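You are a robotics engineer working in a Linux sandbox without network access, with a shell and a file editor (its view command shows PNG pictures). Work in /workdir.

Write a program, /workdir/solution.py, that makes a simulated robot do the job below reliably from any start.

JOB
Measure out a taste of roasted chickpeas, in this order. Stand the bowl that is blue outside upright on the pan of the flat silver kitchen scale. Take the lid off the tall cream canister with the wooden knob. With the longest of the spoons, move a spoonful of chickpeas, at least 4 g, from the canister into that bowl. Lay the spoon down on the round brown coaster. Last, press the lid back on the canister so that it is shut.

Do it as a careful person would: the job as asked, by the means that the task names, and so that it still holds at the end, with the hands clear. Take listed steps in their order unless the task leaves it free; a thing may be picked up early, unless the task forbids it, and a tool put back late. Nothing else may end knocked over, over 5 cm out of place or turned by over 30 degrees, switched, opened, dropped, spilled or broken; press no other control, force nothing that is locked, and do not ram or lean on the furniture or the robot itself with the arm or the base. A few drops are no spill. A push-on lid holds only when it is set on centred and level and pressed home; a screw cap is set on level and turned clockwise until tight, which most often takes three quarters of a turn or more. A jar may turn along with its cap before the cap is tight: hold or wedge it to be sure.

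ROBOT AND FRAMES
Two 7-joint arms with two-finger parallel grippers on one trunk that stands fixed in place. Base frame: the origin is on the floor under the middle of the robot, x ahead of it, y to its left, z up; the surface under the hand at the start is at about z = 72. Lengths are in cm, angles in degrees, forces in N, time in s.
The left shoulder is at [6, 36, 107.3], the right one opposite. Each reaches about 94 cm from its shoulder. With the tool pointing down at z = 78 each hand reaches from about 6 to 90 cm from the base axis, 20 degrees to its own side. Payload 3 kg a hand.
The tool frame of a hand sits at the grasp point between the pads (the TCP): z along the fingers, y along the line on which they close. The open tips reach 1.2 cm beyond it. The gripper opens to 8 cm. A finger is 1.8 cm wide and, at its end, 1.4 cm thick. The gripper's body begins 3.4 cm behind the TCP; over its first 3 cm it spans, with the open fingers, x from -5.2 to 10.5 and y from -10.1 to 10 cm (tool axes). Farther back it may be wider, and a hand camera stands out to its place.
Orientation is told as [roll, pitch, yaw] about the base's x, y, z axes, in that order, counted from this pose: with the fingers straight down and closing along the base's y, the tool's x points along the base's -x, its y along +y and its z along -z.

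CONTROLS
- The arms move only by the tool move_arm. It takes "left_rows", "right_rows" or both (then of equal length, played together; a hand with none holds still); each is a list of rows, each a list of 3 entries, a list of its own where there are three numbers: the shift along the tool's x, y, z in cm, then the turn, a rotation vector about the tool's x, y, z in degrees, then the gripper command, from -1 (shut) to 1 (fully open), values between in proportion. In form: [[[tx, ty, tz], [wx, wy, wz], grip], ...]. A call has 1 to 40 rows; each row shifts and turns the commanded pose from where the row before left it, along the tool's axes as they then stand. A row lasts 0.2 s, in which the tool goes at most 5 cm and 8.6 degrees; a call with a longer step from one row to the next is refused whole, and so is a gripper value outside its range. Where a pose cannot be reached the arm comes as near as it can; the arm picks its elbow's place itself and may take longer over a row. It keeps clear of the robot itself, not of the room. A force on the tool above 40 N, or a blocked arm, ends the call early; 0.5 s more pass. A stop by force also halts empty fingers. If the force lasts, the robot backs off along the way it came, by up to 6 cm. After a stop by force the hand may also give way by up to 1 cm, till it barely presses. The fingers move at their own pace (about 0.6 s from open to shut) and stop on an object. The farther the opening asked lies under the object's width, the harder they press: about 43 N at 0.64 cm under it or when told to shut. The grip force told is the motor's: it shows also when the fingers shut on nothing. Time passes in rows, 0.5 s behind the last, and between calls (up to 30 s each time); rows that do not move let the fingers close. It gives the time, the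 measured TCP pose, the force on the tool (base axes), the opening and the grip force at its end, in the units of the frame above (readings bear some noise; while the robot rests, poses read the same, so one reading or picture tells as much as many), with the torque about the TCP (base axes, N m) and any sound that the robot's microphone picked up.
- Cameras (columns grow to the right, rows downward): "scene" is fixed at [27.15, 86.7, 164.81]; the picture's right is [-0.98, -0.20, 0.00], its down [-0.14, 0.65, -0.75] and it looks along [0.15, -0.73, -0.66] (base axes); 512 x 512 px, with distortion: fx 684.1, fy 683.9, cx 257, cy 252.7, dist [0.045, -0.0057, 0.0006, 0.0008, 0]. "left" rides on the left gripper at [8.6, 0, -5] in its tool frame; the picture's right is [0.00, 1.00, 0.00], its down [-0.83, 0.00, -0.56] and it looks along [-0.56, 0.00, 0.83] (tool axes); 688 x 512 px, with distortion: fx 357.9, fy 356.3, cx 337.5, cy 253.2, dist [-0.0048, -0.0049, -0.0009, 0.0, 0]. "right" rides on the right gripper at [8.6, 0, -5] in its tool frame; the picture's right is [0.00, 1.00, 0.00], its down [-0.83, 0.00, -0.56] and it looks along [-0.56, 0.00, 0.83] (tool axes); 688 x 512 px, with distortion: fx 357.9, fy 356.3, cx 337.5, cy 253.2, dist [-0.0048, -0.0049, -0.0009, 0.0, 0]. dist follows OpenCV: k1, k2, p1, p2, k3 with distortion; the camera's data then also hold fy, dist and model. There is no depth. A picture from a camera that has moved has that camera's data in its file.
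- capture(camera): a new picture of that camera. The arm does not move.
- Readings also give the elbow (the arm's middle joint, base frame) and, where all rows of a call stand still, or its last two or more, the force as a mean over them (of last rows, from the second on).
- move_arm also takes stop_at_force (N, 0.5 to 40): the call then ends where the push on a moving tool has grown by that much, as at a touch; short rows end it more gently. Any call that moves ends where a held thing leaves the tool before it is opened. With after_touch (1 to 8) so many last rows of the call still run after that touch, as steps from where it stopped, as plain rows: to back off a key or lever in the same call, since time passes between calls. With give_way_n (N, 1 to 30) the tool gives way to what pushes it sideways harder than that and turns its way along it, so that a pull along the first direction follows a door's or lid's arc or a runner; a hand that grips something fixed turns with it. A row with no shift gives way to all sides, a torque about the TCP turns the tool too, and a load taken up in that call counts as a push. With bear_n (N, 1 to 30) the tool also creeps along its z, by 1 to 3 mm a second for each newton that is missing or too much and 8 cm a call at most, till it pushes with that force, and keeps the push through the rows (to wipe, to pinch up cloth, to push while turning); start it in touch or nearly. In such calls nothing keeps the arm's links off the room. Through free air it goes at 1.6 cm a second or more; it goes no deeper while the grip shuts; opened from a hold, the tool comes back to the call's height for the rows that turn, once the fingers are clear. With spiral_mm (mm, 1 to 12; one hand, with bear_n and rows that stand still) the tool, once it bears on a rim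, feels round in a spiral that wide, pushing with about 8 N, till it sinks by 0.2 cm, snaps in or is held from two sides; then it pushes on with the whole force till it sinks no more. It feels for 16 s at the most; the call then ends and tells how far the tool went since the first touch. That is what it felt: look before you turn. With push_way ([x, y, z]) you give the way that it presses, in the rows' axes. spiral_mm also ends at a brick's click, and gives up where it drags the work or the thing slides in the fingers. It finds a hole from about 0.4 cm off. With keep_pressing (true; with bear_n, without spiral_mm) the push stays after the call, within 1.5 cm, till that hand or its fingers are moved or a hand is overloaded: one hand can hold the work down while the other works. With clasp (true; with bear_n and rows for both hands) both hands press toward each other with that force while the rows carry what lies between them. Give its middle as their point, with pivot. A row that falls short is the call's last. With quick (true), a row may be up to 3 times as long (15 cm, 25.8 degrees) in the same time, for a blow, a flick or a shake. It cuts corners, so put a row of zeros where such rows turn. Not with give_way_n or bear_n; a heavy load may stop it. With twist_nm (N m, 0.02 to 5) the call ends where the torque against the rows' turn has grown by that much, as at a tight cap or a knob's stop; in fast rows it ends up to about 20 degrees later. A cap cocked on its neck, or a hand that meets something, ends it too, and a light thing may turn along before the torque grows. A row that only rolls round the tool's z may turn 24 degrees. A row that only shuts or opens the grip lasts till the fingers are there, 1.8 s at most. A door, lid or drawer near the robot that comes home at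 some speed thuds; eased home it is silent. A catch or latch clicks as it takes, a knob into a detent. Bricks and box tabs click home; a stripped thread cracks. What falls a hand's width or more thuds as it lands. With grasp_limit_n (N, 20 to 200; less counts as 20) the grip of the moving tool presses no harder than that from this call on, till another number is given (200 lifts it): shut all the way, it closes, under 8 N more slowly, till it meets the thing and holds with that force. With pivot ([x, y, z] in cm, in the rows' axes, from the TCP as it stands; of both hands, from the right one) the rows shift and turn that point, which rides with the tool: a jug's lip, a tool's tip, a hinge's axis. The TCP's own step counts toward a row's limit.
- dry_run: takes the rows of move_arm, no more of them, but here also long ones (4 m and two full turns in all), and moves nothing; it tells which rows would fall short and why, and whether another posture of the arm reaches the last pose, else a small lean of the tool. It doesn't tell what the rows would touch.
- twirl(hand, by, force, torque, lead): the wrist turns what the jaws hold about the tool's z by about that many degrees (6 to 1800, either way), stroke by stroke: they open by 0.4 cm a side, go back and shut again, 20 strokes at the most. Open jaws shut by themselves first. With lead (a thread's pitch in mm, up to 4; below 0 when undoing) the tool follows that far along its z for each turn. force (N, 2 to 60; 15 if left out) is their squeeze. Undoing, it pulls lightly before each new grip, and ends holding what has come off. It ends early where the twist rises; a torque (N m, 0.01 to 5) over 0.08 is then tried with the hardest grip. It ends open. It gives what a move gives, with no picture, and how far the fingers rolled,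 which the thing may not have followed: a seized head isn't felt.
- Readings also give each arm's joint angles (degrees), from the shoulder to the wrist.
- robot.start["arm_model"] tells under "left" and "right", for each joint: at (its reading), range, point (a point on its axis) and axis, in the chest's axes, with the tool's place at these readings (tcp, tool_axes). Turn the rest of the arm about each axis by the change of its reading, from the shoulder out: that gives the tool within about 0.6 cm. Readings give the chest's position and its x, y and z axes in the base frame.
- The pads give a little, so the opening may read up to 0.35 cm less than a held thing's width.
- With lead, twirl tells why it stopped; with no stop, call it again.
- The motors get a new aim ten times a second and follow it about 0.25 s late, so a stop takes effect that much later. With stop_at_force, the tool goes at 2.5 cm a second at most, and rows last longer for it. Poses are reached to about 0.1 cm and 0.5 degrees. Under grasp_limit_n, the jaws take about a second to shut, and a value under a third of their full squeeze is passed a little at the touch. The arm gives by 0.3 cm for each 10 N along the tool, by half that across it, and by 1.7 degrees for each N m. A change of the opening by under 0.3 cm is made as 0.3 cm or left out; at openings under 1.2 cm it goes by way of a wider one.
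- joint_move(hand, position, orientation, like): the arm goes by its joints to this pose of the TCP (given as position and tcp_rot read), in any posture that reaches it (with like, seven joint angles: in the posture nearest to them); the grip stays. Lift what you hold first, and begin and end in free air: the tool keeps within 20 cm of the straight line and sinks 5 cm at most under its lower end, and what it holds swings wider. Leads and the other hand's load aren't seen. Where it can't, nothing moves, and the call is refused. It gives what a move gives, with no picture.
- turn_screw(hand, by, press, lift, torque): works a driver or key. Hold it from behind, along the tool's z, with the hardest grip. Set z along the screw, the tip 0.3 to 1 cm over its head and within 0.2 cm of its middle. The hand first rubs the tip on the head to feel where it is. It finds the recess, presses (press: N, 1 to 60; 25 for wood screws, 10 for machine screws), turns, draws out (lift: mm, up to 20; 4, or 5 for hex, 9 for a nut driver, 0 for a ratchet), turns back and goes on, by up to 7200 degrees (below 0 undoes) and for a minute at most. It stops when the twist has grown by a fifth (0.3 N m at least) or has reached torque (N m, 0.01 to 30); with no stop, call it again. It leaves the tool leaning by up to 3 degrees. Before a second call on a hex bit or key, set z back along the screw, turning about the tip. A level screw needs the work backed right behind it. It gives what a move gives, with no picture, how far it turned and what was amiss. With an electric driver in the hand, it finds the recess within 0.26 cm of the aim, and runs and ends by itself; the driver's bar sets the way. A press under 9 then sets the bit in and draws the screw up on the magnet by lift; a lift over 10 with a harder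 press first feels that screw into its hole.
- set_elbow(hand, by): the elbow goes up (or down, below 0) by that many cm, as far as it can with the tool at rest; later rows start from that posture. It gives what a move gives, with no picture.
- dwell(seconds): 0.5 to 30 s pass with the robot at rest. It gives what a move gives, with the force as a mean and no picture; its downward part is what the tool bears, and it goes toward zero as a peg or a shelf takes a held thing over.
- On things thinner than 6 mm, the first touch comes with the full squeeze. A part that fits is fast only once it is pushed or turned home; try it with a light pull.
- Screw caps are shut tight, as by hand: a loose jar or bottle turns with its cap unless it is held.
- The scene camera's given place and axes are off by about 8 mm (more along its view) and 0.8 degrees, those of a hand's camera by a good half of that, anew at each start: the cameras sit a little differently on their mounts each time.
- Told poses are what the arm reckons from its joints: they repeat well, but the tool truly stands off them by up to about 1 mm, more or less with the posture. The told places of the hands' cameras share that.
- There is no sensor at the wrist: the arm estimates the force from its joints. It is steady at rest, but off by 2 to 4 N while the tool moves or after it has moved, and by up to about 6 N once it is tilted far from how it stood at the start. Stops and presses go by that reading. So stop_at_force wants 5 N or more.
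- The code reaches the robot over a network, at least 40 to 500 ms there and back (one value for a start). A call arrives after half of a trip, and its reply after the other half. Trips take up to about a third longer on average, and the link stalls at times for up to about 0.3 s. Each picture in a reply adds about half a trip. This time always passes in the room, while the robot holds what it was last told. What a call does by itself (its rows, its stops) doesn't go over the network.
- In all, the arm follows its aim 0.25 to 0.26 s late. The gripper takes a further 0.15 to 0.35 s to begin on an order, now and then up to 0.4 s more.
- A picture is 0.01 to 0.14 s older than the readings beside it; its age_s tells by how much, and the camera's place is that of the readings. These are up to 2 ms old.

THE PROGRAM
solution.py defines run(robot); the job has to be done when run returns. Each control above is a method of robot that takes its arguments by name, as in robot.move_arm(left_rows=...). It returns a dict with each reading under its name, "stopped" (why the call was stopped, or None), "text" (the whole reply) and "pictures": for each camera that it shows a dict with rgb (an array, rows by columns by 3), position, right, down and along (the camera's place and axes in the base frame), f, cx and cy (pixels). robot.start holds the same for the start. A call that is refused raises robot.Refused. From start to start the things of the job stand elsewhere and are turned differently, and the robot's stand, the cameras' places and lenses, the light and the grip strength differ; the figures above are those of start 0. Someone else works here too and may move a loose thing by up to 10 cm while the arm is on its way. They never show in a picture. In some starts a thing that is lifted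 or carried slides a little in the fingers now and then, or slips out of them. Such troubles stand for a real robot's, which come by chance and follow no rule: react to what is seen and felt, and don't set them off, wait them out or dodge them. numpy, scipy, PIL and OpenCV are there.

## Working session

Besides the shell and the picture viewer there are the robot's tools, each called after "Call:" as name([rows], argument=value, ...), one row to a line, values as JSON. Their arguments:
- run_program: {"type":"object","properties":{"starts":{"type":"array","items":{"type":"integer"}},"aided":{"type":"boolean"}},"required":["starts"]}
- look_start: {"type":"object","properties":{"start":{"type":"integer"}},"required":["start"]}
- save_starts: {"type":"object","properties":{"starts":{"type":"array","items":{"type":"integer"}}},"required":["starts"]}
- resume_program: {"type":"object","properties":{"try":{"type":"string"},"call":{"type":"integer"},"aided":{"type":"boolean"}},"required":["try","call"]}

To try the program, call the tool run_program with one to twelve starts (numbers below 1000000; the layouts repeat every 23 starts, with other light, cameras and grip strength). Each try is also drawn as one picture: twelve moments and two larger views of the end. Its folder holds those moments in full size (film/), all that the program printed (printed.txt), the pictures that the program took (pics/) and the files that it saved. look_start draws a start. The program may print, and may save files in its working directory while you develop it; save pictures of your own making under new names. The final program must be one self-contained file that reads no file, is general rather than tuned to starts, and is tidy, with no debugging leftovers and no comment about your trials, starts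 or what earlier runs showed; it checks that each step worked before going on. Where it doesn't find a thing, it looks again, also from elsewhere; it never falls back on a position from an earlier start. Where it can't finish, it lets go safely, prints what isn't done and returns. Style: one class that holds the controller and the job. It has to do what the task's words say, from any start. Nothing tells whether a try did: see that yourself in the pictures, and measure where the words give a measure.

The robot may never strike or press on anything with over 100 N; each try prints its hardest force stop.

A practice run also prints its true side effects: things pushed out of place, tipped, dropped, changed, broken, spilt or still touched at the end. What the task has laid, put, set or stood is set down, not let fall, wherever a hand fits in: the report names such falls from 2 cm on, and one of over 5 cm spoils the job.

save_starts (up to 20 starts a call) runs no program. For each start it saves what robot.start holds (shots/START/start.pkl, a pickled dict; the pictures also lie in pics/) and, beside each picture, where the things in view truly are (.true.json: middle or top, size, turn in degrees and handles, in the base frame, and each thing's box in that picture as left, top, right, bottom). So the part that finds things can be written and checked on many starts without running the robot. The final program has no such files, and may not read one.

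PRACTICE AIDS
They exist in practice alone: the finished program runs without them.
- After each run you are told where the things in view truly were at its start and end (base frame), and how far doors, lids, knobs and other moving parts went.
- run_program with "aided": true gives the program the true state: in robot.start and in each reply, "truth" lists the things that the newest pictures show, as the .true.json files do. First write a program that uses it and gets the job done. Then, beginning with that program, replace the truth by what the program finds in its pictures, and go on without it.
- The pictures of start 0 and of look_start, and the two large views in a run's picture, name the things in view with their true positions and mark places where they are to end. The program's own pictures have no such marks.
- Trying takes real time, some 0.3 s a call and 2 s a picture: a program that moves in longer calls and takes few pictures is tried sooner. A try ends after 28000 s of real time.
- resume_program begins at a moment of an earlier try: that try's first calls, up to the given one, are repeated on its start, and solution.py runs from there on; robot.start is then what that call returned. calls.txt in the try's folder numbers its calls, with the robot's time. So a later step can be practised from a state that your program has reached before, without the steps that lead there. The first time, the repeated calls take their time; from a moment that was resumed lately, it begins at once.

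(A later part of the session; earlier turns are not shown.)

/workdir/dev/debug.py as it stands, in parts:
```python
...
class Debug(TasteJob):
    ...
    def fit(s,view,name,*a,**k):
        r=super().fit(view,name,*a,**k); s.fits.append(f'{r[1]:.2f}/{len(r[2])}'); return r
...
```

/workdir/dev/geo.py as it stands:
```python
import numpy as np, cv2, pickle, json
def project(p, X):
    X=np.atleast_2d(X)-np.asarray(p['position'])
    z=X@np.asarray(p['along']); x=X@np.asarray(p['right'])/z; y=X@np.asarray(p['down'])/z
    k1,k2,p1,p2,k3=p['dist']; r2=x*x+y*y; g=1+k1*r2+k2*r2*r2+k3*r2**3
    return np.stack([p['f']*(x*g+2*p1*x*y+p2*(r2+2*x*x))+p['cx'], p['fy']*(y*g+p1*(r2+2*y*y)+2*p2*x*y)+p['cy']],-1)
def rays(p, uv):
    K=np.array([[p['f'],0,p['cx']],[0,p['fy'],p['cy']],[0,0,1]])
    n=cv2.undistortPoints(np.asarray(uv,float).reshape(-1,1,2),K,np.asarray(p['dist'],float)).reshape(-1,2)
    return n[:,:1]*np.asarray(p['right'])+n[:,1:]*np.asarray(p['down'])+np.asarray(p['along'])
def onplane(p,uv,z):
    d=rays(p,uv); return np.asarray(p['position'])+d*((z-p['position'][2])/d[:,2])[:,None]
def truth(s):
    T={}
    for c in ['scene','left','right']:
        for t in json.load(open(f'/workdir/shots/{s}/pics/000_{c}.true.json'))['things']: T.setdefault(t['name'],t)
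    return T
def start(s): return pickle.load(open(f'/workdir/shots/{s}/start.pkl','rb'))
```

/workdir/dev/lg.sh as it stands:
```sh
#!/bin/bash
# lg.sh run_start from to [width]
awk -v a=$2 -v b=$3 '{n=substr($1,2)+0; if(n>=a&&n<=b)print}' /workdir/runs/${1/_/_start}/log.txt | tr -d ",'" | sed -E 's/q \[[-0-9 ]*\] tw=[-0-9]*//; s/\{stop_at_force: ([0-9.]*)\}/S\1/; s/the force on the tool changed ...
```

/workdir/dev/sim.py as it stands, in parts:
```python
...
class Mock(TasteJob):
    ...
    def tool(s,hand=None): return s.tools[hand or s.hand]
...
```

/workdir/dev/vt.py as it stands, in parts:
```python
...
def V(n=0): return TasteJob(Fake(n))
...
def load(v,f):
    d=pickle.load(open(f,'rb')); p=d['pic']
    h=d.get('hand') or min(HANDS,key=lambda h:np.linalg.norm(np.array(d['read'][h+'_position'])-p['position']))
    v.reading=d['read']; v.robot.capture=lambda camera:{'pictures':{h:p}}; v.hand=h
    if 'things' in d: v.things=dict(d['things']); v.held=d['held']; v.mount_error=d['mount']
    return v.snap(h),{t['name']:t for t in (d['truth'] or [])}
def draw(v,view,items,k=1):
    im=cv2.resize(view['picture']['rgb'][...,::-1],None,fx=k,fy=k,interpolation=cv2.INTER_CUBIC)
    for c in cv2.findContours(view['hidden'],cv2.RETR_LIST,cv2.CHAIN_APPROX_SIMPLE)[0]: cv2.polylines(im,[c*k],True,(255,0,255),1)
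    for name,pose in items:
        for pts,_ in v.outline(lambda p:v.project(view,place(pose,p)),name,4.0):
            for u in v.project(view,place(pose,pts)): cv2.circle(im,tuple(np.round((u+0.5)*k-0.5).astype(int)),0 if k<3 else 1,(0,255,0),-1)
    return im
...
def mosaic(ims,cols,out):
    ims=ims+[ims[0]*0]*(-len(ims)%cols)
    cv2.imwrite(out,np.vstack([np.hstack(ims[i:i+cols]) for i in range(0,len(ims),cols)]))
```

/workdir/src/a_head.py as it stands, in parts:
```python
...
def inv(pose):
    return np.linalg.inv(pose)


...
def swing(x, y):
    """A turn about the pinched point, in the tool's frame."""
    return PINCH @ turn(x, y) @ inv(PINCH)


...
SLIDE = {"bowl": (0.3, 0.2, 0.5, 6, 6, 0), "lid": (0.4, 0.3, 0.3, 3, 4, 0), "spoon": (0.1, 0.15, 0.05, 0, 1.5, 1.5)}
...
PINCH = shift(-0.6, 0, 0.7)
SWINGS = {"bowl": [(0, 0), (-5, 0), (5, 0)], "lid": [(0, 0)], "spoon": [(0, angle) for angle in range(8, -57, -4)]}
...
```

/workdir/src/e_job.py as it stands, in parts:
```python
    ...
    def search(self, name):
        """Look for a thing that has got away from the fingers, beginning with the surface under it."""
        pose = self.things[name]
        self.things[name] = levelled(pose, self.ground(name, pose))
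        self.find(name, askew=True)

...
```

```bash
cd /workdir/dev; cat > t50.py <<'E'
from vt import *
ims=[]
for r,ps in (('040_start141',(32,34,35,36)),('040_start138',(30,32,33,34)),('040_start117',(26,28,29,44))):
    for p in ps:
        v=V(); view,T=load(v,f'/workdir/runs/{r}/p{p:02d}.pkl')
        im=draw(v,view,[('spoon',v.things['spoon'])])
        ims.append(im[60:460,170:510])
mosaic(ims,4,'m0.png')
E
python3 t50.py
```

```text
(no output)
```

View /workdir/dev/m0.png

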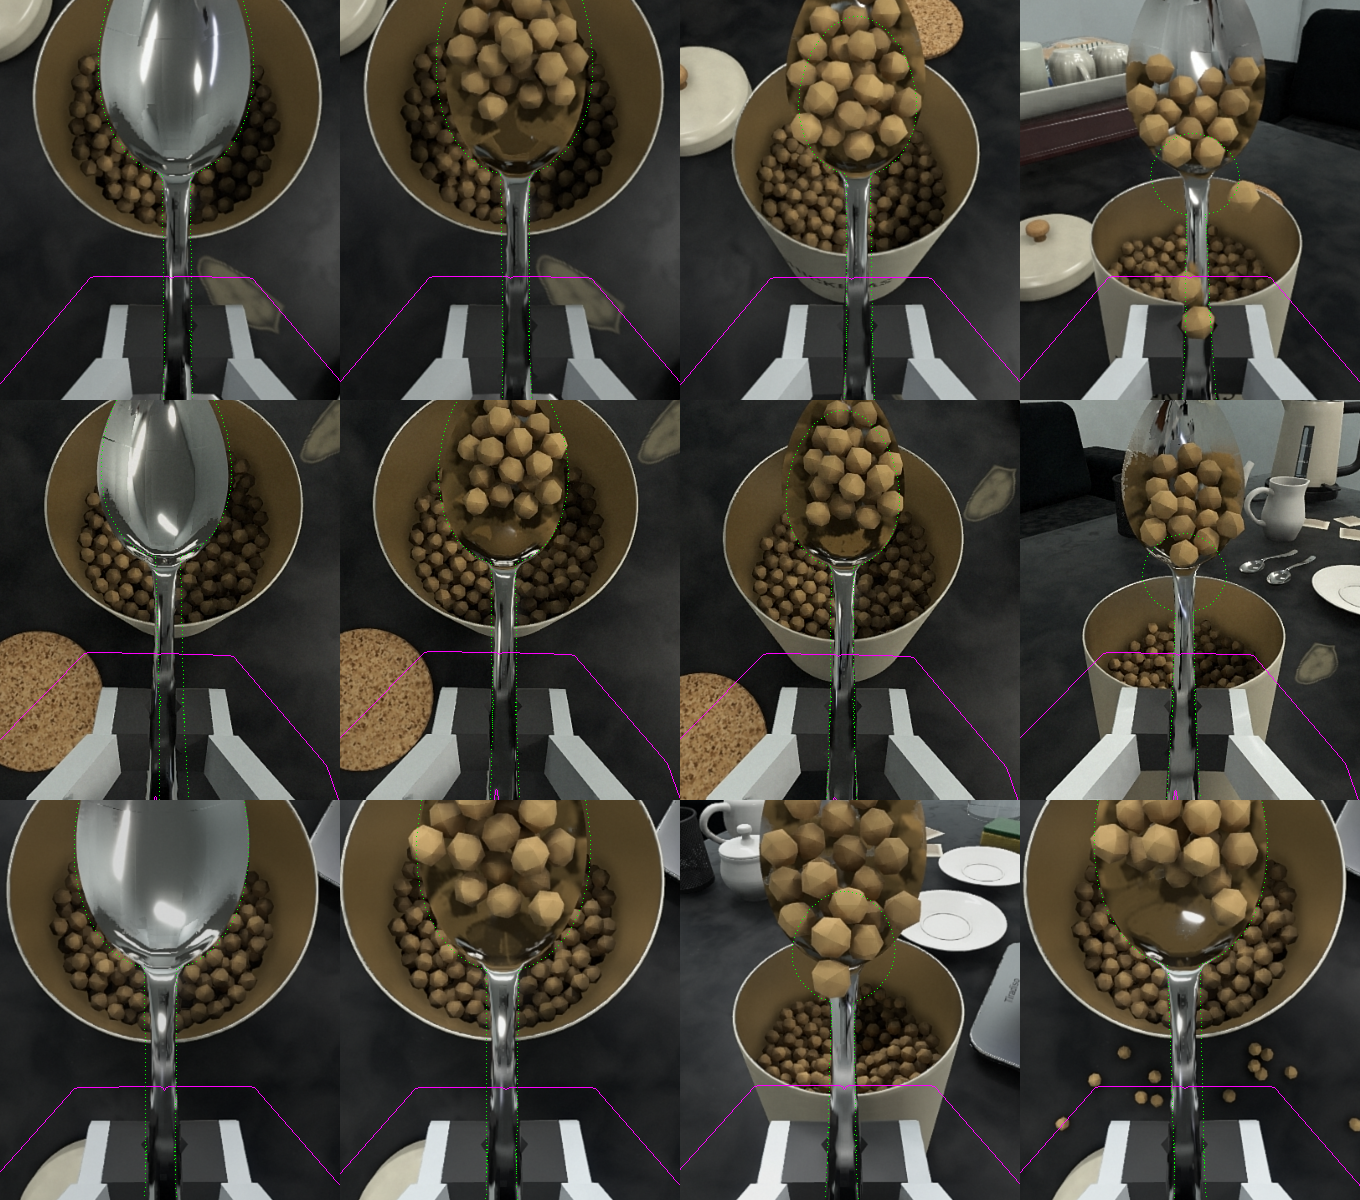

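```bash
cd /workdir/dev; cat > t51.py <<'E'
from vt import *
import re
def true_pitch(t):
    c,h=np.array(t['centre']),np.array(t['handles'][0]); d=c-h
    s=np.degrees(np.arctan2(-d[2],np.hypot(*d[:2])))
    return s,t['tilt']
for r in sorted(glob.glob('/workdir/runs/040_*')+glob.glob('/workdir/runs/038_*')):
    L=open(r+'/log.txt').read().split('\n'); base=None; print(r[-12:])
    for i,l in enumerate(L):
        m=re.search(r'(grasp|hold) p(\d+) spoon',l)
        if not m: continue
        n=int(m.group(2)); v=V(); view,T=load(v,f'{r}/p{n:02d}.pkl'); d=pickle.load(open(f'{r}/p{n:02d}.pkl','rb'))
        if m.group(1)=='grasp': base=None; continue
        if base is None: base=d['in_hand']
        if 'spoon' not in T: continue
        p=v.tool()@base; pitch=np.degrees(np.arcsin(-p[2,0]))
        tp=true_pitch(T['spoon']); est=float(re.findall(r'\[([^\]]*)\]',l)[3].split()[1])
        laden="stop_at_force': 10" in L[i-1]
        print(f"   p{n} {'LADEN' if laden else '     '} rigid pitch {pitch:5.1f} true {tp[0]:5.1f} tilt {tp[1]} foot_top {np.diff(T['spoon']['foot_top_z'])[0]:.1f} | est swing {est:5.1f} droop {d['droop']:.0f}",re.findall(r'\[([^\]]*)\]',l)[1])
E
python3 t51.py
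```

```text
038_start142
   p4       rigid pitch   0.0 true  -2.2 tilt 7 foot_top 2.3 | est swing  -0.0 droop 0 '0.75/129', '0.81/137'
   p5       rigid pitch  -8.1 true -10.9 tilt 11 foot_top 4.9 | est swing   0.0 droop -0 '0.65/106', '0.85/143'
   p7 LADEN rigid pitch  -8.3 true  -4.3 tilt 9 foot_top 4.0 | est swing  -2.6 droop 0 '0.62/101', '0.79/135'
   p8       rigid pitch -10.8 true  -8.8 tilt 10 foot_top 4.7 | est swing  -0.0 droop -3 '0.81/147', '0.86/153'
   p11       rigid pitch   8.8 true  10.9 tilt 14 foot_top 6.0 | est swing  -0.0 droop -3 '0.75/134', '0.80/146'
   p12       rigid pitch  -0.1 true   2.1 tilt 7 foot_top 3.2 | est swing  -0.0 droop -3 '0.81/146', '0.85/151'
   p18       rigid pitch   0.1 true  -0.0 tilt 5 foot_top 2.2 | est swing   0.0 droop 0 '0.84/143', '0.84/143'
   p19       rigid pitch  -8.2 true  -8.8 tilt 10 foot_top 4.8 | est swing   0.0 droop 0 '0.85/143', '0.84/143'
   p21 LADEN rigid pitch  -7.8 true  -8.6 tilt 9 foot_top 4.6 | est swing   0.0 droop 0 '0.74/121', '0.84/81'
   p22       rigid pitch  -8.0 true  -8.7 tilt 9 foot_top 4.6 | est swing   0.0 droop 0 '0.74/121', '0.80/136'
   p25       rigid pitch   9.3 true   8.7 tilt 11 foot_top 5.3 | est swing   0.0 droop 0 '0.71/115', '0.74/131'
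   p26       rigid pitch   0.1 true  -0.0 tilt 5 foot_top 2.4 | est swing   0.0 droop 0 '0.80/134', '0.83/143'
   p32       rigid pitch   0.1 true  -0.0 tilt 5 foot_top 2.2 | est swing  -0.0 droop 0 '0.82/128', '0.82/128'
   p33       rigid pitch  -7.8 true  -8.9 tilt 9 foot_top 4.6 | est swing   0.7 droop -0 '0.81/128', '0.89/139'
   p35 LADEN rigid pitch  -7.4 true  -8.6 tilt 9 foot_top 4.4 | est swing  -0.0 droop 1 '0.83/129', '0.88/137'
   p36       rigid pitch  -7.2 true  -6.5 tilt 8 foot_top 4.3 | est swing   0.0 droop 1 '0.69/107', '0.87/135'
   p39       rigid pitch   5.6 true   6.6 tilt 8 foot_top 4.0 | est swing  -1.1 droop 1 '0.78/122', '0.90/141'
   p40       rigid pitch  -0.3 true  -0.0 tilt 4 foot_top 2.2 | est swing  -0.0 droop -0 '0.88/138', '0.85/134'
   p45       rigid pitch   0.1 true  -0.0 tilt 6 foot_top 2.2 | est swing   0.0 droop 0 '0.85/159', '0.85/160'
   p46       rigid pitch  -8.2 true  -8.8 tilt 10 foot_top 4.9 | est swing   0.0 droop 0 '0.87/162', '0.88/81'
   p48 LADEN rigid pitch  -7.8 true  -8.8 tilt 10 foot_top 4.7 | est swing   0.0 droop 0 '0.81/148', '0.84/153'
   p49       rigid pitch  -8.3 true  -8.8 tilt 10 foot_top 4.8 | est swing  -0.4 droop 0 '0.75/137', '0.83/151'
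   p52       rigid pitch  15.0 true  15.6 tilt 16 foot_top 7.1 | est swing  -0.1 droop -0 '0.81/152', '0.89/161'
   p53       rigid pitch   0.1 true  -0.0 tilt 5 foot_top 2.3 | est swing  -0.0 droop -0 '0.90/163', '0.85/160'
   p59       rigid pitch   0.0 true  -2.2 tilt 3 foot_top 2.0 | est swing   0.0 droop 0 '0.80/137', '0.83/140'
   p60       rigid pitch  -8.1 true  -8.6 tilt 9 foot_top 4.7 | est swing   0.0 droop 0 '0.80/136', '0.84/141'
   p62 LADEN rigid pitch  -7.7 true  -6.5 tilt 8 foot_top 4.5 | est swing   0.2 droop 0 '0.70/119', '0.82/135'
   p63       rigid pitch  -7.9 true  -8.7 tilt 8 foot_top 4.5 | est swing  -0.0 droop 0 '0.82/134', '0.76/130'
   p67       rigid pitch   8.8 true   6.5 tilt 10 foot_top 5.1 | est swing  -0.5 droop 0 '0.26/42', '0.95/158'
   p68       rigid pitch   0.2 true  -0.0 tilt 3 foot_top 2.2 | est swing   1.0 droop -0 '0.75/124', '0.87/146'
   p74       rigid pitch   0.1 true  -2.1 tilt 4 foot_top 2.1 | est swing  -0.0 droop 0 '0.83/128', '0.82/127'
   p75       rigid pitch  -8.0 true  -8.8 tilt 9 foot_top 4.7 | est swing   0.1 droop -0 '0.81/125', '0.90/138'
   p77 LADEN rigid pitch  -7.8 true  -8.6 tilt 8 foot_top 4.6 | est swing  -0.0 droop 0 '0.82/126', '0.86/91'
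   p78       rigid pitch  -7.6 true  -8.5 tilt 8 foot_top 4.4 | est swing  -0.0 droop 0 '0.68/105', '0.75/107'
   p81       rigid pitch   5.4 true   6.6 tilt 7 foot_top 3.9 | est swing  -1.7 droop 0 '0.60/93', '0.84/133'
   p82       rigid pitch  -0.1 true  -0.0 tilt 3 foot_top 2.1 | est swing   1.3 droop -2 '0.65/102', '0.82/129'
   p88       rigid pitch   0.0 true  -2.2 tilt 0 foot_top 1.9 | est swing   2.0 droop 0 '0.71/129', '0.83/150'
   p89       rigid pitch  -5.7 true  -6.6 tilt 6 foot_top 3.6 | est swing   5.5 droop 2 '0.68/121', '0.89/78'
   p91 LADEN rigid pitch  -0.2 true  -2.1 tilt 2 foot_top 2.0 | est swing   0.9 droop 8 '0.79/133', '0.89/146'
   p92       rigid pitch   0.9 true  -0.0 tilt 3 foot_top 2.2 | est swing  -0.2 droop 8 '0.57/103', '0.83/141'
   p96       rigid pitch   9.2 true   6.5 tilt 9 foot_top 4.9 | est swing   0.4 droop 8 '0.20/33', '0.96/158'
040_start113
   p32       rigid pitch  -0.0 true  -0.0 tilt 6 foot_top 2.2 | est swing   0.0 droop 0 '0.82/146', '0.83/150'
   p33       rigid pitch  -8.0 true  -8.6 tilt 10 foot_top 4.7 | est swing   0.0 droop 0 '0.85/149', '0.82/146'
   p35 LADEN rigid pitch  -8.0 true  -4.4 tilt 7 foot_top 3.2 | est swing  -4.3 droop 0 '0.65/108', '0.75/126'
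   p36       rigid pitch -12.1 true  -8.8 tilt 9 foot_top 4.4 | est swing  -0.2 droop -4 '0.79/145', '0.89/164'
   p40       rigid pitch  -1.9 true   2.1 tilt 6 foot_top 3.2 | est swing  -2.1 droop -5 '0.72/138', '0.80/151'
040_start116
   p34       rigid pitch   0.1 true  -0.0 tilt 3 foot_top 2.0 | est swing  -0.0 droop 0 '0.87/171', '0.84/168'
   p35       rigid pitch  -7.8 true  -8.7 tilt 8 foot_top 4.5 | est swing  -0.0 droop -0 '0.87/168', '0.85/168'
   p37 LADEN rigid pitch  -7.9 true  -6.7 tilt 8 foot_top 4.3 | est swing  -2.5 droop -0 '0.63/116', '0.88/99'
   p38       rigid pitch -10.5 true  -6.7 tilt 6 foot_top 3.8 | est swing  -2.3 droop -2 '0.45/87', '0.87/169'
   p42       rigid pitch  -2.0 true   8.9 tilt 11 foot_top 5.5 | est swing -13.9 droop -5 '0.41/79', '0.77/125'
   p44       rigid pitch  -1.8 true  11.1 tilt 11 foot_top 5.5 | est swing  -0.0 droop -19 '0.78/126', '0.75/122'
040_start117
   p25       rigid pitch   0.1 true  -2.2 tilt 0 foot_top 1.8 | est swing   0.0 droop 0 '0.79/149', '0.85/155'
   p26       rigid pitch  -8.1 true  -8.4 tilt 8 foot_top 4.5 | est swing   0.0 droop 0 '0.78/143', '0.83/155'
   p28 LADEN rigid pitch  -8.2 true  -6.6 tilt 7 foot_top 4.0 | est swing -43.3 droop 0 '0.69/121', '0.86/106'
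   p29       rigid pitch -51.1 true -49.6 tilt 50 foot_top 15.7 | est swing -33.0 droop -43 '0.66/81', '0.89/59'
   p30       rigid pitch -80.9 true -80.2 tilt 79 foot_top 19.0 | est swing   7.2 droop -76 '0.34/29', '0.62/47'
   p31       rigid pitch -78.7 true -78.3 tilt 77 foot_top 18.9 | est swing  -0.0 droop -69 '0.62/47', '0.65/53'
   p32       rigid pitch -77.2 true -76.9 tilt 75 foot_top 18.8 | est swing  -0.0 droop -69 '0.66/50', '0.63/48'
   p36       rigid pitch   0.0 true   2.2 tilt 3 foot_top 2.6 | est swing  -0.0 droop -69 '0.00/16', '0.41/38'
   p41       rigid pitch   0.1 true  -2.2 tilt 4 foot_top 2.0 | est swing  -0.0 droop 0 '0.80/148', '0.81/151'
   p42       rigid pitch  -7.9 true  -8.6 tilt 9 foot_top 4.6 | est swing  -0.4 droop -0 '0.66/114', '0.83/154'
   p44 LADEN rigid pitch  -8.7 true  -8.9 tilt 9 foot_top 4.7 | est swing  -0.0 droop -0 '0.80/147', '0.80/147'
   p45       rigid pitch  -8.6 true  -8.6 tilt 9 foot_top 4.5 | est swing  -0.3 droop -0 '0.70/133', '0.94/166'
   p49       rigid pitch   0.2 true  -0.0 tilt 3 foot_top 2.3 | est swing   0.7 droop -1 '0.36/63', '0.86/153'
   p54       rigid pitch  -0.2 true  -0.0 tilt 5 foot_top 2.2 | est swing   1.5 droop 0 '0.72/135', '0.92/154'
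   p55       rigid pitch  -2.1 true  -2.1 tilt 5 foot_top 2.7 | est swing  -0.0 droop 1 '0.85/147', '0.83/145'
040_start118
   p37       rigid pitch   0.1 true  -0.0 tilt 7 foot_top 2.2 | est swing   0.7 droop 0 '0.68/135', '0.76/148'
   p38       rigid pitch  -7.1 true  -6.5 tilt 10 foot_top 4.5 | est swing  -0.0 droop 1 '0.80/149', '0.78/152'
   p40 LADEN rigid pitch  -7.5 true  -4.3 tilt 5 foot_top 3.2 | est swing  -4.7 droop 1 '0.43/76', '0.77/140'
   p41       rigid pitch -12.2 true  -6.5 tilt 5 foot_top 3.3 | est swing  -2.3 droop -4 '0.37/67', '0.87/149'
   p44       rigid pitch  -2.3 true   4.2 tilt 6 foot_top 3.8 | est swing  -0.0 droop -6 '0.82/138', '0.81/141'
040_start135
   p27       rigid pitch   0.1 true  -0.0 tilt 0 foot_top 1.8 | est swing   0.0 droop 0 '0.87/154', '0.80/149'
   p28       rigid pitch  -8.4 true  -6.3 tilt 6 foot_top 3.6 | est swing  -2.8 droop 0 '0.54/92', '0.83/71'
   p30 LADEN rigid pitch -10.9 true  -6.6 tilt 7 foot_top 4.1 | est swing   0.0 droop -3 '0.72/124', '0.83/76'
   p31       rigid pitch -10.8 true  -4.5 tilt 5 foot_top 3.1 | est swing  -4.0 droop -3 '0.42/71', '0.85/148'
   p35       rigid pitch  -2.0 true   6.6 tilt 10 foot_top 4.9 | est swing  -2.9 droop -7 '0.48/83', '0.73/131'
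040_start138
   p29       rigid pitch   0.1 true  -2.2 tilt 7 foot_top 2.3 | est swing   0.0 droop 0 '0.80/151', '0.83/157'
   p30       rigid pitch  -7.9 true  -6.5 tilt 11 foot_top 4.7 | est swing   0.8 droop 0 '0.61/105', '0.95/169'
   p32 LADEN rigid pitch  -7.6 true  -2.2 tilt 6 foot_top 2.9 | est swing -12.7 droop 1 '0.62/110', '0.85/89'
   p33       rigid pitch -19.8 true -15.4 tilt 15 foot_top 6.8 | est swing -38.0 droop -12 '0.60/87', '0.88/72'
   p34       rigid pitch -57.7 true -53.5 tilt 52 foot_top 16.2 | est swing   5.2 droop -50 '0.41/34', '0.58/53'
   p35       rigid pitch -52.7 true -48.5 tilt 47 foot_top 15.3 | est swing -35.9 droop -45 '0.54/49', '0.70/19'
   p36       rigid pitch -82.5 true -77.7 tilt 77 foot_top 19.0 | est swing -40.9 droop -81 '0.00/14', '0.71/25'
   p37       rigid pitch  -0.0 true   4.2 tilt 7 foot_top 3.8 | est swing  -0.0 droop -121 '0.00/13', '0.49/65'
040_start141
   p31       rigid pitch   0.1 true  -0.0 tilt 6 foot_top 2.3 | est swing  -0.0 droop 0 '0.75/156', '0.78/158'
   p32       rigid pitch  -8.1 true  -6.5 tilt 7 foot_top 3.9 | est swing  -0.0 droop -0 '0.82/151', '0.83/167'
   p34 LADEN rigid pitch  -8.2 true  -2.1 tilt 4 foot_top 2.3 | est swing -21.8 droop -0 '0.50/93', '0.80/100'
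   p35       rigid pitch -29.9 true -22.6 tilt 23 foot_top 9.1 | est swing -35.0 droop -22 '0.65/101', '0.92/87'
   p36       rigid pitch -64.4 true -58.4 tilt 57 foot_top 16.9 | est swing -36.7 droop -57 '0.52/49', '0.71/20'
   p37       rigid pitch -81.6 true -76.9 tilt 75 foot_top 18.9 | est swing  -0.0 droop -94 '0.00/11', '0.54/62'
   p38       rigid pitch   0.2 true  10.9 tilt 12 foot_top 5.8 | est swing  -0.0 droop -94 '0.00/1', '0.11/22'
040_start143
   p38       rigid pitch   0.0 true  -0.0 tilt 3 foot_top 2.0 | est swing  -0.0 droop 0 '0.87/146', '0.80/137'
   p39       rigid pitch  -8.3 true  -8.6 tilt 9 foot_top 4.6 | est swing  -0.9 droop -0 '0.69/110', '0.90/148'
   p41 LADEN rigid pitch  -8.9 true  -8.9 tilt 8 foot_top 4.4 | est swing   0.0 droop -1 '0.80/128', '0.90/82'
   p42       rigid pitch  -9.1 true  -8.7 tilt 8 foot_top 4.4 | est swing   0.0 droop -1 '0.78/132', '0.81/136'
   p45       rigid pitch  -2.3 true  -2.2 tilt 2 foot_top 2.2 | est swing   0.0 droop -1 '0.84/143', '0.88/148'
/040_start50
   p42       rigid pitch   0.0 true  -2.2 tilt 6 foot_top 2.2 | est swing   0.7 droop 0 '0.82/155', '0.92/166'
   p43       rigid pitch  -7.6 true   2.2 tilt 4 foot_top 2.9 | est swing -15.0 droop 1 '0.54/97', '0.76/84'
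   p45       rigid pitch -22.2 true -12.9 tilt 12 foot_top 5.7 | est swing  -0.4 droop -14 '0.73/132', '0.82/148'
   p47 LADEN rigid pitch -22.1 true -12.9 tilt 11 foot_top 5.6 | est swing   3.1 droop -15 '0.71/127', '0.91/164'
   p48       rigid pitch -19.3 true  -8.9 tilt 9 foot_top 4.6 | est swing  -0.0 droop -12 '0.84/150', '0.90/162'
   p52       rigid pitch   0.3 true  13.0 tilt 14 foot_top 6.4 | est swing  -8.5 droop -12 '0.36/64', '0.73/117'
   p57       rigid pitch   0.0 true  -0.0 tilt 0 foot_top 1.8 | est swing  -0.0 droop 0 '0.86/165', '0.90/169'
   p58       rigid pitch  -2.2 true  -0.0 tilt 3 foot_top 2.1 | est swing  -2.1 droop -0 '0.55/99', '0.84/159'
/040_start66
   p25       rigid pitch   0.1 true  -0.0 tilt 3 foot_top 2.0 | est swing   0.0 droop 0 '0.85/155', '0.84/155'
   p26       rigid pitch  -7.7 true  -8.8 tilt 8 foot_top 4.5 | est swing  -0.2 droop 0 '0.63/110', '0.83/151'
   p28 LADEN rigid pitch  -8.1 true  -8.8 tilt 8 foot_top 4.3 | est swing  -0.8 droop -0 '0.56/97', '0.84/97'
   p29       rigid pitch  -8.9 true  -8.7 tilt 8 foot_top 4.5 | est swing   0.5 droop -1 '0.78/137', '0.93/162'
   p33       rigid pitch  -1.6 true  -2.2 tilt 3 foot_top 2.1 | est swing  -0.9 droop -1 '0.25/44', '0.78/145'
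```

```bash
cd /workdir/dev; cat > t52.py <<'E'
from vt import *
import re
from multiprocessing import Pool
def true_pitch(t):
    c,h=np.array(t['centre']),np.array(t['handles'][0]); s=np.degrees(np.arctan2(h[2]-c[2],np.hypot(*(c-h)[:2])))
    H=np.diff(t['foot_top_z'])[0]; best=None
    P,R=np.meshgrid(np.arange(-89,89,.25),np.arange(0,15,.5)); p,r=np.radians(P),np.radians(R)
    ti=np.degrees(np.arccos(np.cos(p)*np.cos(r)))
    h=18.9*np.abs(np.sin(p))+3.9*np.abs(np.sin(r))*np.cos(p)+1.8*np.cos(p)*np.cos(r)
    e=((ti-t['tilt'])/.5)**2+((h-H)/.1)**2+((P-s)/2)**2
    return P.flat[e.argmin()]
def job(r):
    out=[]; L=open(r+'/log.txt').read().split('\n'); base=None; laden=False; last=0
    for i,l in enumerate(L):
        if "stop_at_force': 10" in l: laden=True
        if ' display ' in l or 'slipped' in l: laden=False
        if ' TRI ' in l: base=None
        m=re.search(r'(grasp|hold) p(\d+) spoon',l)
        if not m: continue
        n=int(m.group(2))
        if m.group(1)=='grasp': base=None; continue
        try: v=V(); view,T=load(v,f'{r}/p{n:02d}.pkl'); d=pickle.load(open(f'{r}/p{n:02d}.pkl','rb'))
        except Exception as e: continue
        if 'spoon' not in T or 'bias' not in d or T['spoon']['tilt']>85: continue
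        pit=lambda ih: np.degrees(np.arcsin(-(v.tool()@ih)[2,0]))
        if base is None: base=d['in_hand']; prev=base
        tp=true_pitch(T['spoon'])
        # start from the true pose of the check before
        v.held='spoon'; v.hold_bias=d['bias']; v.in_hand=prev; expected=prev@inv(v.hold_bias); slide=np.array(SLIDE['spoon'])
        def f(ih,fr):
            pose,s,e=v.fit(view,'spoon',v.tool()@ih,fr,0.5,inv(ih)@PINCH); ih=inv(v.tool())@pose
            return s,len(e),int((e[:,8]==0).sum()),pit(ih@v.hold_bias)-pit(prev),ih@v.hold_bias
        fits=[(None,*f(expected,0.01*slide))]+[(y,*f(swing(0,y)@expected,slide)) for _,y in SWINGS['spoon']]
        out.append(dict(run=r.split('/')[-1],n=n,laden=laden,true=tp-pit(prev),arm=np.linalg.norm(base[:3,3]),fits=[x[:5] for x in fits]))
        good=min(fits,key=lambda x:abs(x[4]-(tp-pit(prev)))+3*(1-x[1])+10*(x[2]<60))
        prev=good[5] if abs(good[4]-(tp-pit(prev)))<3 else swing(0,-(tp-pit(prev)))@prev
    return out
if __name__=='__main__':
    runs=[r for r in sorted(glob.glob('/workdir/runs/0[234]*')) if os.path.exists(r+'/log.txt') and r.split('/')[-1][:3] in('025','033','035','036','037','038','039','040')]
    with Pool(os.cpu_count()) as p: res=sum(p.map(job,runs,1),[])
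    pickle.dump(res,open('holds.pkl','wb')); print(len(runs),len(res))
E
nproc; time OMP_NUM_THREADS=1 python3 t52.py
```

```text
2
44 436
real	1m35.720s
user	3m6.805s
sys	0m1.193s
```

```bash
cd /workdir/dev; cat > t53.py <<'E'
import pickle,numpy as np
R=pickle.load(open('holds.pkl','rb'))
def old(r):
    f=r['fits']; best=max(.5,f[0][1]+.06); o=0
    for y,s,n,nb,p in f[1:]:
        if s-abs(y)/500>best: best,o=s-abs(y)/500,p
    return o
def rule(lim,pen,margin,floor,key):
    def g(r):
        f=r['fits']; k=lambda x: {'n':x[2],'sn':x[1]*x[2],'nb':x[3]*2}[key]
        best=max(floor,k(f[0])*margin); o=0
        for x in f[1:]:
            if x[0]>=lim and x[1]>.5 and k(x)*(1-abs(x[4])*pen)>best: best,o=k(x)*(1-abs(x[4])*pen),x[4]
        return o
    return g
def rep(name,g,show=False):
    s=f'{name:28s}'
    for lab,S in (('short laden',[r for r in R if r['arm']<3.2 and r['laden']]),('short empty',[r for r in R if r['arm']<3.2 and not r['laden']]),('long laden',[r for r in R if r['arm']>=3.2 and r['laden']]),('long empty',[r for r in R if r['arm']>=3.2 and not r['laden']])):
        e=np.array([g(r)-r['true'] for r in S]); s+=f' | {lab} {len(S)} rms {np.sqrt((e**2).mean()):4.1f} max {abs(e).max():4.0f} >5:{(abs(e)>5).sum():2d}'
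        if show:
            for r,x in zip(S,e):
                if abs(x)>4.5: print('   ',lab,r['run'],r['n'],f"true {r['true']:.1f} est {g(r):.1f}")
    print(s)
rep('rigid',lambda r:0); rep('old',old)
for key in('n','sn','nb'):
  for lim in(-56,-24,-12):
    for pen in(0,.005):
      rep(f'{key} {lim} {pen}',rule(lim,pen,1.07,60 if key!='sn' else 40,key))
rep('x',rule(-56,.005,1.07,60,'n'),True)
E
python3 t53.py
```

```text
rigid                        | short laden 54 rms  1.7 max    5 >5: 1 | short empty 66 rms  1.9 max   10 >5: 2 | long laden 187 rms 12.2 max   61 >5:57 | long empty 129 rms  7.4 max   72 >5:13
old                          | short laden 54 rms  7.4 max   32 >5: 5 | short empty 66 rms  2.3 max   10 >5: 6 | long laden 187 rms  5.3 max   52 >5:27 | long empty 129 rms  7.0 max   72 >5: 9
n -56 0                      | short laden 54 rms  8.1 max   38 >5: 9 | short empty 66 rms  2.6 max   10 >5: 7 | long laden 187 rms  6.9 max   51 >5:45 | long empty 129 rms  6.2 max   43 >5:25
n -56 0.005                  | short laden 54 rms  5.3 max   18 >5: 7 | short empty 66 rms  2.3 max   10 >5: 7 | long laden 187 rms  5.8 max   51 >5:31 | long empty 129 rms  7.0 max   72 >5:10
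n -24 0                      | short laden 54 rms  6.1 max   19 >5: 9 | short empty 66 rms  2.6 max   10 >5: 7 | long laden 187 rms  9.2 max   61 >5:45 | long empty 129 rms  7.2 max   60 >5:25
n -24 0.005                  | short laden 54 rms  5.3 max   18 >5: 7 | short empty 66 rms  2.3 max   10 >5: 7 | long laden 187 rms  8.5 max   61 >5:32 | long empty 129 rms  7.1 max   72 >5:11
n -12 0                      | short laden 54 rms  4.1 max   14 >5: 7 | short empty 66 rms  2.5 max   10 >5: 6 | long laden 187 rms  9.7 max   61 >5:53 | long empty 129 rms  6.9 max   60 >5:22
n -12 0.005                  | short laden 54 rms  2.7 max   11 >5: 4 | short empty 66 rms  2.3 max   10 >5: 6 | long laden 187 rms  9.7 max   61 >5:43 | long empty 129 rms  7.2 max   72 >5:11
sn -56 0                     | short laden 54 rms  6.4 max   38 >5: 6 | short empty 66 rms  2.6 max   10 >5: 7 | long laden 187 rms  5.4 max   51 >5:31 | long empty 129 rms  7.7 max   72 >5:20
sn -56 0.005                 | short laden 54 rms  2.3 max    9 >5: 3 | short empty 66 rms  2.3 max   10 >5: 7 | long laden 187 rms  5.0 max   51 >5:24 | long empty 129 rms  7.1 max   72 >5:12
sn -24 0                     | short laden 54 rms  3.8 max   16 >5: 5 | short empty 66 rms  2.6 max   10 >5: 7 | long laden 187 rms  8.2 max   61 >5:31 | long empty 129 rms  7.7 max   72 >5:20
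sn -24 0.005                 | short laden 54 rms  2.3 max    9 >5: 3 | short empty 66 rms  2.3 max   10 >5: 7 | long laden 187 rms  7.9 max   61 >5:24 | long empty 129 rms  7.2 max   72 >5:13
sn -12 0                     | short laden 54 rms  2.4 max    9 >5: 3 | short empty 66 rms  2.5 max   10 >5: 6 | long laden 187 rms  9.6 max   61 >5:48 | long empty 129 rms  7.6 max   72 >5:18
sn -12 0.005                 | short laden 54 rms  2.3 max    9 >5: 3 | short empty 66 rms  2.3 max   10 >5: 6 | long laden 187 rms  9.7 max   61 >5:42 | long empty 129 rms  7.3 max   72 >5:13
nb -56 0                     | short laden 54 rms  1.7 max    8 >5: 1 | short empty 66 rms  2.3 max   10 >5: 7 | long laden 187 rms 14.0 max   59 >5:62 | long empty 129 rms 17.5 max   48 >5:43
nb -56 0.005                 | short laden 54 rms  1.7 max    8 >5: 1 | short empty 66 rms  2.3 max   10 >5: 7 | long laden 187 rms 13.2 max   61 >5:49 | long empty 129 rms 12.5 max   43 >5:36
nb -24 0                     | short laden 54 rms  1.7 max    8 >5: 1 | short empty 66 rms  2.3 max   10 >5: 7 | long laden 187 rms 11.5 max   61 >5:52 | long empty 129 rms  9.6 max   56 >5:36
nb -24 0.005                 | short laden 54 rms  1.7 max    8 >5: 1 | short empty 66 rms  2.3 max   10 >5: 7 | long laden 187 rms 10.5 max   61 >5:43 | long empty 129 rms  9.2 max   56 >5:34
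nb -12 0                     | short laden 54 rms  1.7 max    8 >5: 1 | short empty 66 rms  2.3 max   10 >5: 6 | long laden 187 rms  9.7 max   61 >5:54 | long empty 129 rms  7.4 max   60 >5:29
nb -12 0.005                 | short laden 54 rms  1.7 max    8 >5: 1 | short empty 66 rms  2.2 max   10 >5: 6 | long laden 187 rms  9.8 max   61 >5:51 | long empty 129 rms  7.2 max   60 >5:27
    short laden 035_start142 93 true 0.3 est 18.4
    short laden 035_start142 95 true 0.8 est 12.0
    short laden 035_start142 96 true 0.9 est 16.1
    short laden 035_start142 98 true 0.2 est 16.2
    short laden 035_start142 99 true 0.2 est 18.6
    short laden 038_start142 91 true -1.1 est 7.0
    short laden 038_start142 92 true -1.6 est 7.4
    short empty 038_start142 89 true 0.9 est -6.5
    short empty 038_start142 96 true 1.3 est -6.1
    short empty 040_start116 42 true 8.0 est 14.4
    short empty 040_start116 44 true 0.3 est 6.0
    short empty 040_start50 43 true 10.5 est 15.6
    short empty 040_start50 45 true -0.1 est 5.6
    short empty 040_start50 52 true 1.6 est 11.1
    long laden 025_start111 31 true 0.3 est 11.9
    long laden 025_start113 28 true 20.2 est 13.1
    long laden 025_start116 28 true 26.4 est 17.1
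    long laden 025_start116 29 true 22.9 est -0.5
    long laden 025_start117 28 true 16.8 est 11.8
    long laden 033_start141 30 true 25.6 est 20.8
    long laden 033_start143 49 true 24.3 est 19.8
    long laden 035_start142 8 true 20.3 est 13.5
    long laden 035_start142 17 true 12.7 est 3.6
    long laden 035_start142 18 true 59.4 est 52.0
    long laden 035_start142 20 true -0.4 est -7.6
    long laden 035_start142 21 true 0.4 est -7.3
    long laden 035_start142 22 true 0.5 est -7.5
    long laden 035_start142 23 true 0.3 est -7.3
    long laden 035_start142 24 true -0.1 est -7.8
    long laden 035_start142 25 true -51.2 est 0.0
    long laden 035_start142 33 true 22.6 est 13.0
    long laden 035_start142 34 true 19.8 est 12.8
    long laden 035_start142 36 true 10.6 est 4.8
    long laden 035_start142 38 true 4.9 est 0.1
    long laden 035_start142 43 true 5.2 est 0.0
    long laden 035_start142 63 true 16.9 est 6.8
    long laden 035_start142 64 true 10.2 est 16.2
    long laden 035_start142 65 true 22.3 est 16.2
    long laden 035_start142 66 true 13.9 est 7.8
    long laden 035_start142 67 true 13.0 est 5.4
    long laden 035_start142 68 true 2.8 est -5.0
    long laden 035_start142 75 true -1.3 est 9.4
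    long laden 035_start142 108 true 60.6 est 54.1
    long laden 036_start142 22 true 9.7 est 0.0
    long laden 036_start142 58 true 22.0 est 11.6
    long laden 036_start142 81 true 23.5 est 13.1
    long laden 037_start113 35 true 25.4 est 0.0
    long laden 037_start113 36 true 4.3 est -8.1
    long empty 025_start110 32 true -1.4 est 7.7
    long empty 025_start114 36 true 12.4 est 7.9
    long empty 025_start114 38 true -1.6 est 2.9
    long empty 025_start118 53 true 4.8 est 0.0
    long empty 025_start120 33 true -1.3 est 11.0
    long empty 033_start126 32 true 0.3 est 12.6
    long empty 033_start126 40 true 5.9 est 11.8
    long empty 033_start126 48 true 0.7 est 8.8
    long empty 033_start135 37 true 0.3 est 9.1
    long empty 033_start138 33 true 72.3 est 0.1
    long empty 033_start143 29 true 5.8 est -0.7
    long empty 033_start143 37 true -9.0 est 0.0
    long empty 033_start143 46 true -4.5 est 0.0
    long empty 037_start143 42 true 2.0 est 12.0
x                            | short laden 54 rms  5.3 max   18 >5: 7 | short empty 66 rms  2.3 max   10 >5: 7 | long laden 187 rms  5.8 max   51 >5:31 | long empty 129 rms  7.0 max   72 >5:10
```

```bash
cd /workdir/dev; cat >> t53.py <<'E'
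print()
for m in (1.07,1.15,1.25):
  for pen in (.003,.005,.008): rep(f'sn {m} {pen}',rule(-56,pen,m,0,'sn'))
E
python3 t53.py | tail -9; grep -E "hold.*spoon" ../runs/040_start50/log.txt ../runs/040_start116/log.txt | tr -d ",'" | cut -d: -f2- | cut -c1-150; grep -n "fit_held\|check_hold" ../src/*.py sim.py stress.py debug.py | cut -c1-170; ./lg.sh 033_138 100 118 130
```

```text
sn 1.07 0.003                | short laden 54 rms  3.2 max   16 >5: 4 | short empty 66 rms  2.6 max   10 >5: 7 | long laden 187 rms  5.1 max   52 >5:25 | long empty 129 rms  7.2 max   72 >5:14
sn 1.07 0.005                | short laden 54 rms  2.3 max    9 >5: 3 | short empty 66 rms  2.3 max   10 >5: 7 | long laden 187 rms  5.0 max   52 >5:24 | long empty 129 rms  7.1 max   72 >5:12
sn 1.07 0.008                | short laden 54 rms  2.0 max    8 >5: 2 | short empty 66 rms  2.3 max   10 >5: 7 | long laden 187 rms  5.0 max   52 >5:23 | long empty 129 rms  7.1 max   72 >5:11
sn 1.15 0.003                | short laden 54 rms  3.2 max   16 >5: 4 | short empty 66 rms  2.6 max   10 >5: 7 | long laden 187 rms  5.0 max   52 >5:23 | long empty 129 rms  7.2 max   72 >5:13
sn 1.15 0.005                | short laden 54 rms  2.3 max    9 >5: 3 | short empty 66 rms  2.3 max   10 >5: 7 | long laden 187 rms  5.0 max   52 >5:23 | long empty 129 rms  7.1 max   72 >5:11
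sn 1.15 0.008                | short laden 54 rms  2.0 max    8 >5: 2 | short empty 66 rms  2.3 max   10 >5: 7 | long laden 187 rms  5.0 max   52 >5:23 | long empty 129 rms  7.1 max   72 >5:11
sn 1.25 0.003                | short laden 54 rms  2.2 max    9 >5: 3 | short empty 66 rms  2.6 max   10 >5: 7 | long laden 187 rms  4.9 max   52 >5:23 | long empty 129 rms  7.1 max   72 >5:12
sn 1.25 0.005                | short laden 54 rms  2.2 max    9 >5: 3 | short empty 66 rms  2.4 max   10 >5: 7 | long laden 187 rms  4.9 max   52 >5:23 | long empty 129 rms  7.1 max   72 >5:11
sn 1.25 0.008                | short laden 54 rms  1.9 max    8 >5: 2 | short empty 66 rms  2.4 max   10 >5: 7 | long laden 187 rms  5.2 max   52 >5:24 | long empty 129 rms  7.1 max   72 >5:11
[135 178s] hold p42 spoon [0.82/155 0.92/166] [-0.08 -0.07  0.06] [-0.1  0.7  0.7] err=[0.22 -0.36 -0.09] tilt=1/6 yaw=1
[145 199s] hold p43 spoon [0.54/97 0.76/84] [-0.   -0.13  0.16] [  0.1 -15.    1.3] err=[0.06 -0.59 -0.01] tilt=7/4 yaw=1
[149 201s] hold p45 spoon [0.73/132 0.82/148] [-0.02 -0.06  0.02] [-0.  -0.4  1.3] err=[0.31 -0.52 0.05] tilt=8/12 yaw=0
[156 219s] hold p47 spoon [0.71/127 0.91/164] [-0.4  -0.02 -0.13] [ 0.   3.1 -0. ] err=[0.0 -0.26 -0.02] tilt=11/11 yaw=0
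[160 228s] hold p48 spoon [0.84/150 0.90/162] [-0. -0.  0.] [ 0. -0. -0.] err=[-0.06 -0.29 -0.03] tilt=8/9 yaw=-0
[174 254s] hold p52 spoon [0.36/64 0.73/117] [0.12 0.06 0.1 ] [-0.  -8.5 -0.1] err=[0.29 0.56 -0.1] tilt=20/14 yaw=-1
[190 285s] hold p57 spoon [0.86/165 0.90/169] [0. 0. 0.] [-0. -0.  0.] err=[0.07 0.05 0.02] tilt=0/0 yaw=-0
[193 291s] hold p58 spoon [0.55/99 0.84/159] [-0.18  0.01  0.05] [-0.  -2.1  0.1] err=[0.06 -0.01 -0.04] tilt=0/3 yaw=-0
[109 155s] hold p34 spoon [0.87/171 0.84/168] [0. 0. 0.] [-0. -0. -0.] err=[0.21 -0.15 0.05] tilt=0/3 yaw=1
[112 160s] hold p35 spoon [0.87/168 0.85/168] [0. 0. 0.] [-0. -0. -0.] err=[0.18 -0.02 0.05] tilt=8/8 yaw=0
[119 179s] hold p37 spoon [0.63/116 0.88/99] [-0.03  0.06  0.01] [ 0.  -2.5  0.5] err=[0.23 -0.06 -0.0] tilt=5/8 yaw=-0
[123 188s] hold p38 spoon [0.45/87 0.87/169] [-0.07 -0.09  0.07] [-0.  -2.3  0.4] err=[0.25 -0.01 -0.02] tilt=6/6 yaw=-1
[138 220s] hold p42 spoon [0.41/79 0.77/125] [0.08 0.1  0.18] [ -0.1 -13.9  -0.7] err=[0.83 0.48 -0.07] tilt=17/11 yaw=1
[142 222s] hold p44 spoon [0.78/126 0.75/122] [ 0. -0.  0.] [ 0. -0.  0.] err=[0.77 0.57 -0.05] tilt=17/11 yaw=0
../src/e_job.py:213:                self.hold_bias = inv(self.fit_held(view, self.in_hand, SLIDE[name])[0]) @ self.in_hand
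../src/e_job.py:220:    def fit_held(self, view, in_hand, freedom):
../src/e_job.py:225:    def check_hold(self):
../src/e_job.py:232:        best = max(0.5, self.fit_held(view, expected, 0.01 * slide)[1] + 0.06)
../src/e_job.py:234:            pose, support = self.fit_held(view, swing(x, y) @ expected, slide)
../src/e_job.py:264:            self.check_hold()
../src/e_job.py:289:        self.check_hold()
../src/e_job.py:306:            self.check_hold()
../src/e_job.py:318:        self.check_hold()
../src/e_job.py:335:        self.check_hold()
../src/e_job.py:383:        pose, support = self.fit_held(self.snap(hand), self.in_hand, np.array([0.5, 0.3, 0.3, 6, 4, 3]))
../src/e_job.py:416:            self.check_hold()
../src/e_job.py:445:            swung = self.check_hold()
sim.py:28:    def check_hold(s): return 0.0
stress.py:16:    def check_hold(s):
debug.py:49:    def check_hold(s):
debug.py:50:        s.fits=[]; old=s.in_hand; name=s.held; r=super().check_hold(); d=s.in_hand@inv(old)
[100 176s] mv r 1 [38.0 -7.38 73.49] d=0.07/0.0 F [-0.5 -0.8 0.4] w 2.63 
[101 178s] mv r 3 [38.0 -7.38 73.48] d=0.01/0.0 F [-0.5 -0.7 0.4] w 1.04 
[102 178s] grasp p31 spoon True [0.99/170 1.00/176] err=[0.13 -0.01 0.0] tilt=0/1 yaw=-1 in_hand [4.67 0.18 2.78] bias [0.06 0.01 
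[103 181s] mv r 4 [38.04 -7.42 76.54] d=0.08/0.1 F [0.1 -0.4 -0.5] w 1.04 
[104 181s] hold p32 spoon [0.90/160 0.99/187] [ 0.09 -0.09 0.05] [ 0. -3.2 0.6] err=[0.38 -0.11 0.14] tilt=3/5 yaw=0
[106 188s] mv r 22 [58.77 6.66 87.95] d=0.16/0.4 F [-1.0 0.3 -1.5] w 1.04 
[107 188s] hold p33 spoon [0.47/84 0.59/103] [ 0.01 -0.25 -0.04] [-0.1 3. 2.4] err=[2.04 -2.09 6.53] tilt=11/65 yaw=1
[108 188s] look p34 canister True [0.60/80 0.61/81] moved=0.18 err=[-0.08 0.04 0.05] tilt=0/0
[109 190s] mv r 1 [58.5 6.29 88.0] d=0.07/0.3 F [-0.4 0.8 -0.9] w 1.04 
[110 194s] mv r 11 [61.04 3.77 99.41] d=0.18/0.4 F [1.8 0.0 0.8] w 1.04 
[111 197s] mv r 13 S7.0 [61.26 3.54 93.38] d=0.07/0.3 F [2.4 -0.2 1.7] w 1.04 
[112 201s] mv r 14 S10 [62.42 2.42 88.94] d=0.07/0.3 F [0.0 -0.7 -0.9] w 1.04 
[113 206s] mv r 31 S10 [59.66 5.47 87.75] d=1.49/15.2 F [0.5 -0.5 -0.8] w 0.0 row 21 (right hand): FORCE
[113 206s] ERROR the spoon slipped out of the fingers [serve:1326 scoop:1291 lead_spoon:1276 move:331 play:305 send:1453 send:295]
[113 206s] RECOVER 
[114 208s] mv r 3 [59.72 5.41 87.78] d=0.09/0.3 F [-0.5 -0.4 0.6] w 2.59 
[115 210s] mv r 6 [59.74 5.42 95.77] d=0.02/0.0 F [-0.5 -0.6 -0.8] w 2.59 
[116 210s] look p35 spoon True [0.59/30 0.85/28 0.88/45 0.89/47] moved=12.24 err=[0.09 -0.05 0.0] tilt=0/0 yaw=0
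[118 218s] mv r 7 [53.07 17.4 94.16] d=0.07/0.2 F [-1.0 0.3 0.0] w 2.59 
```

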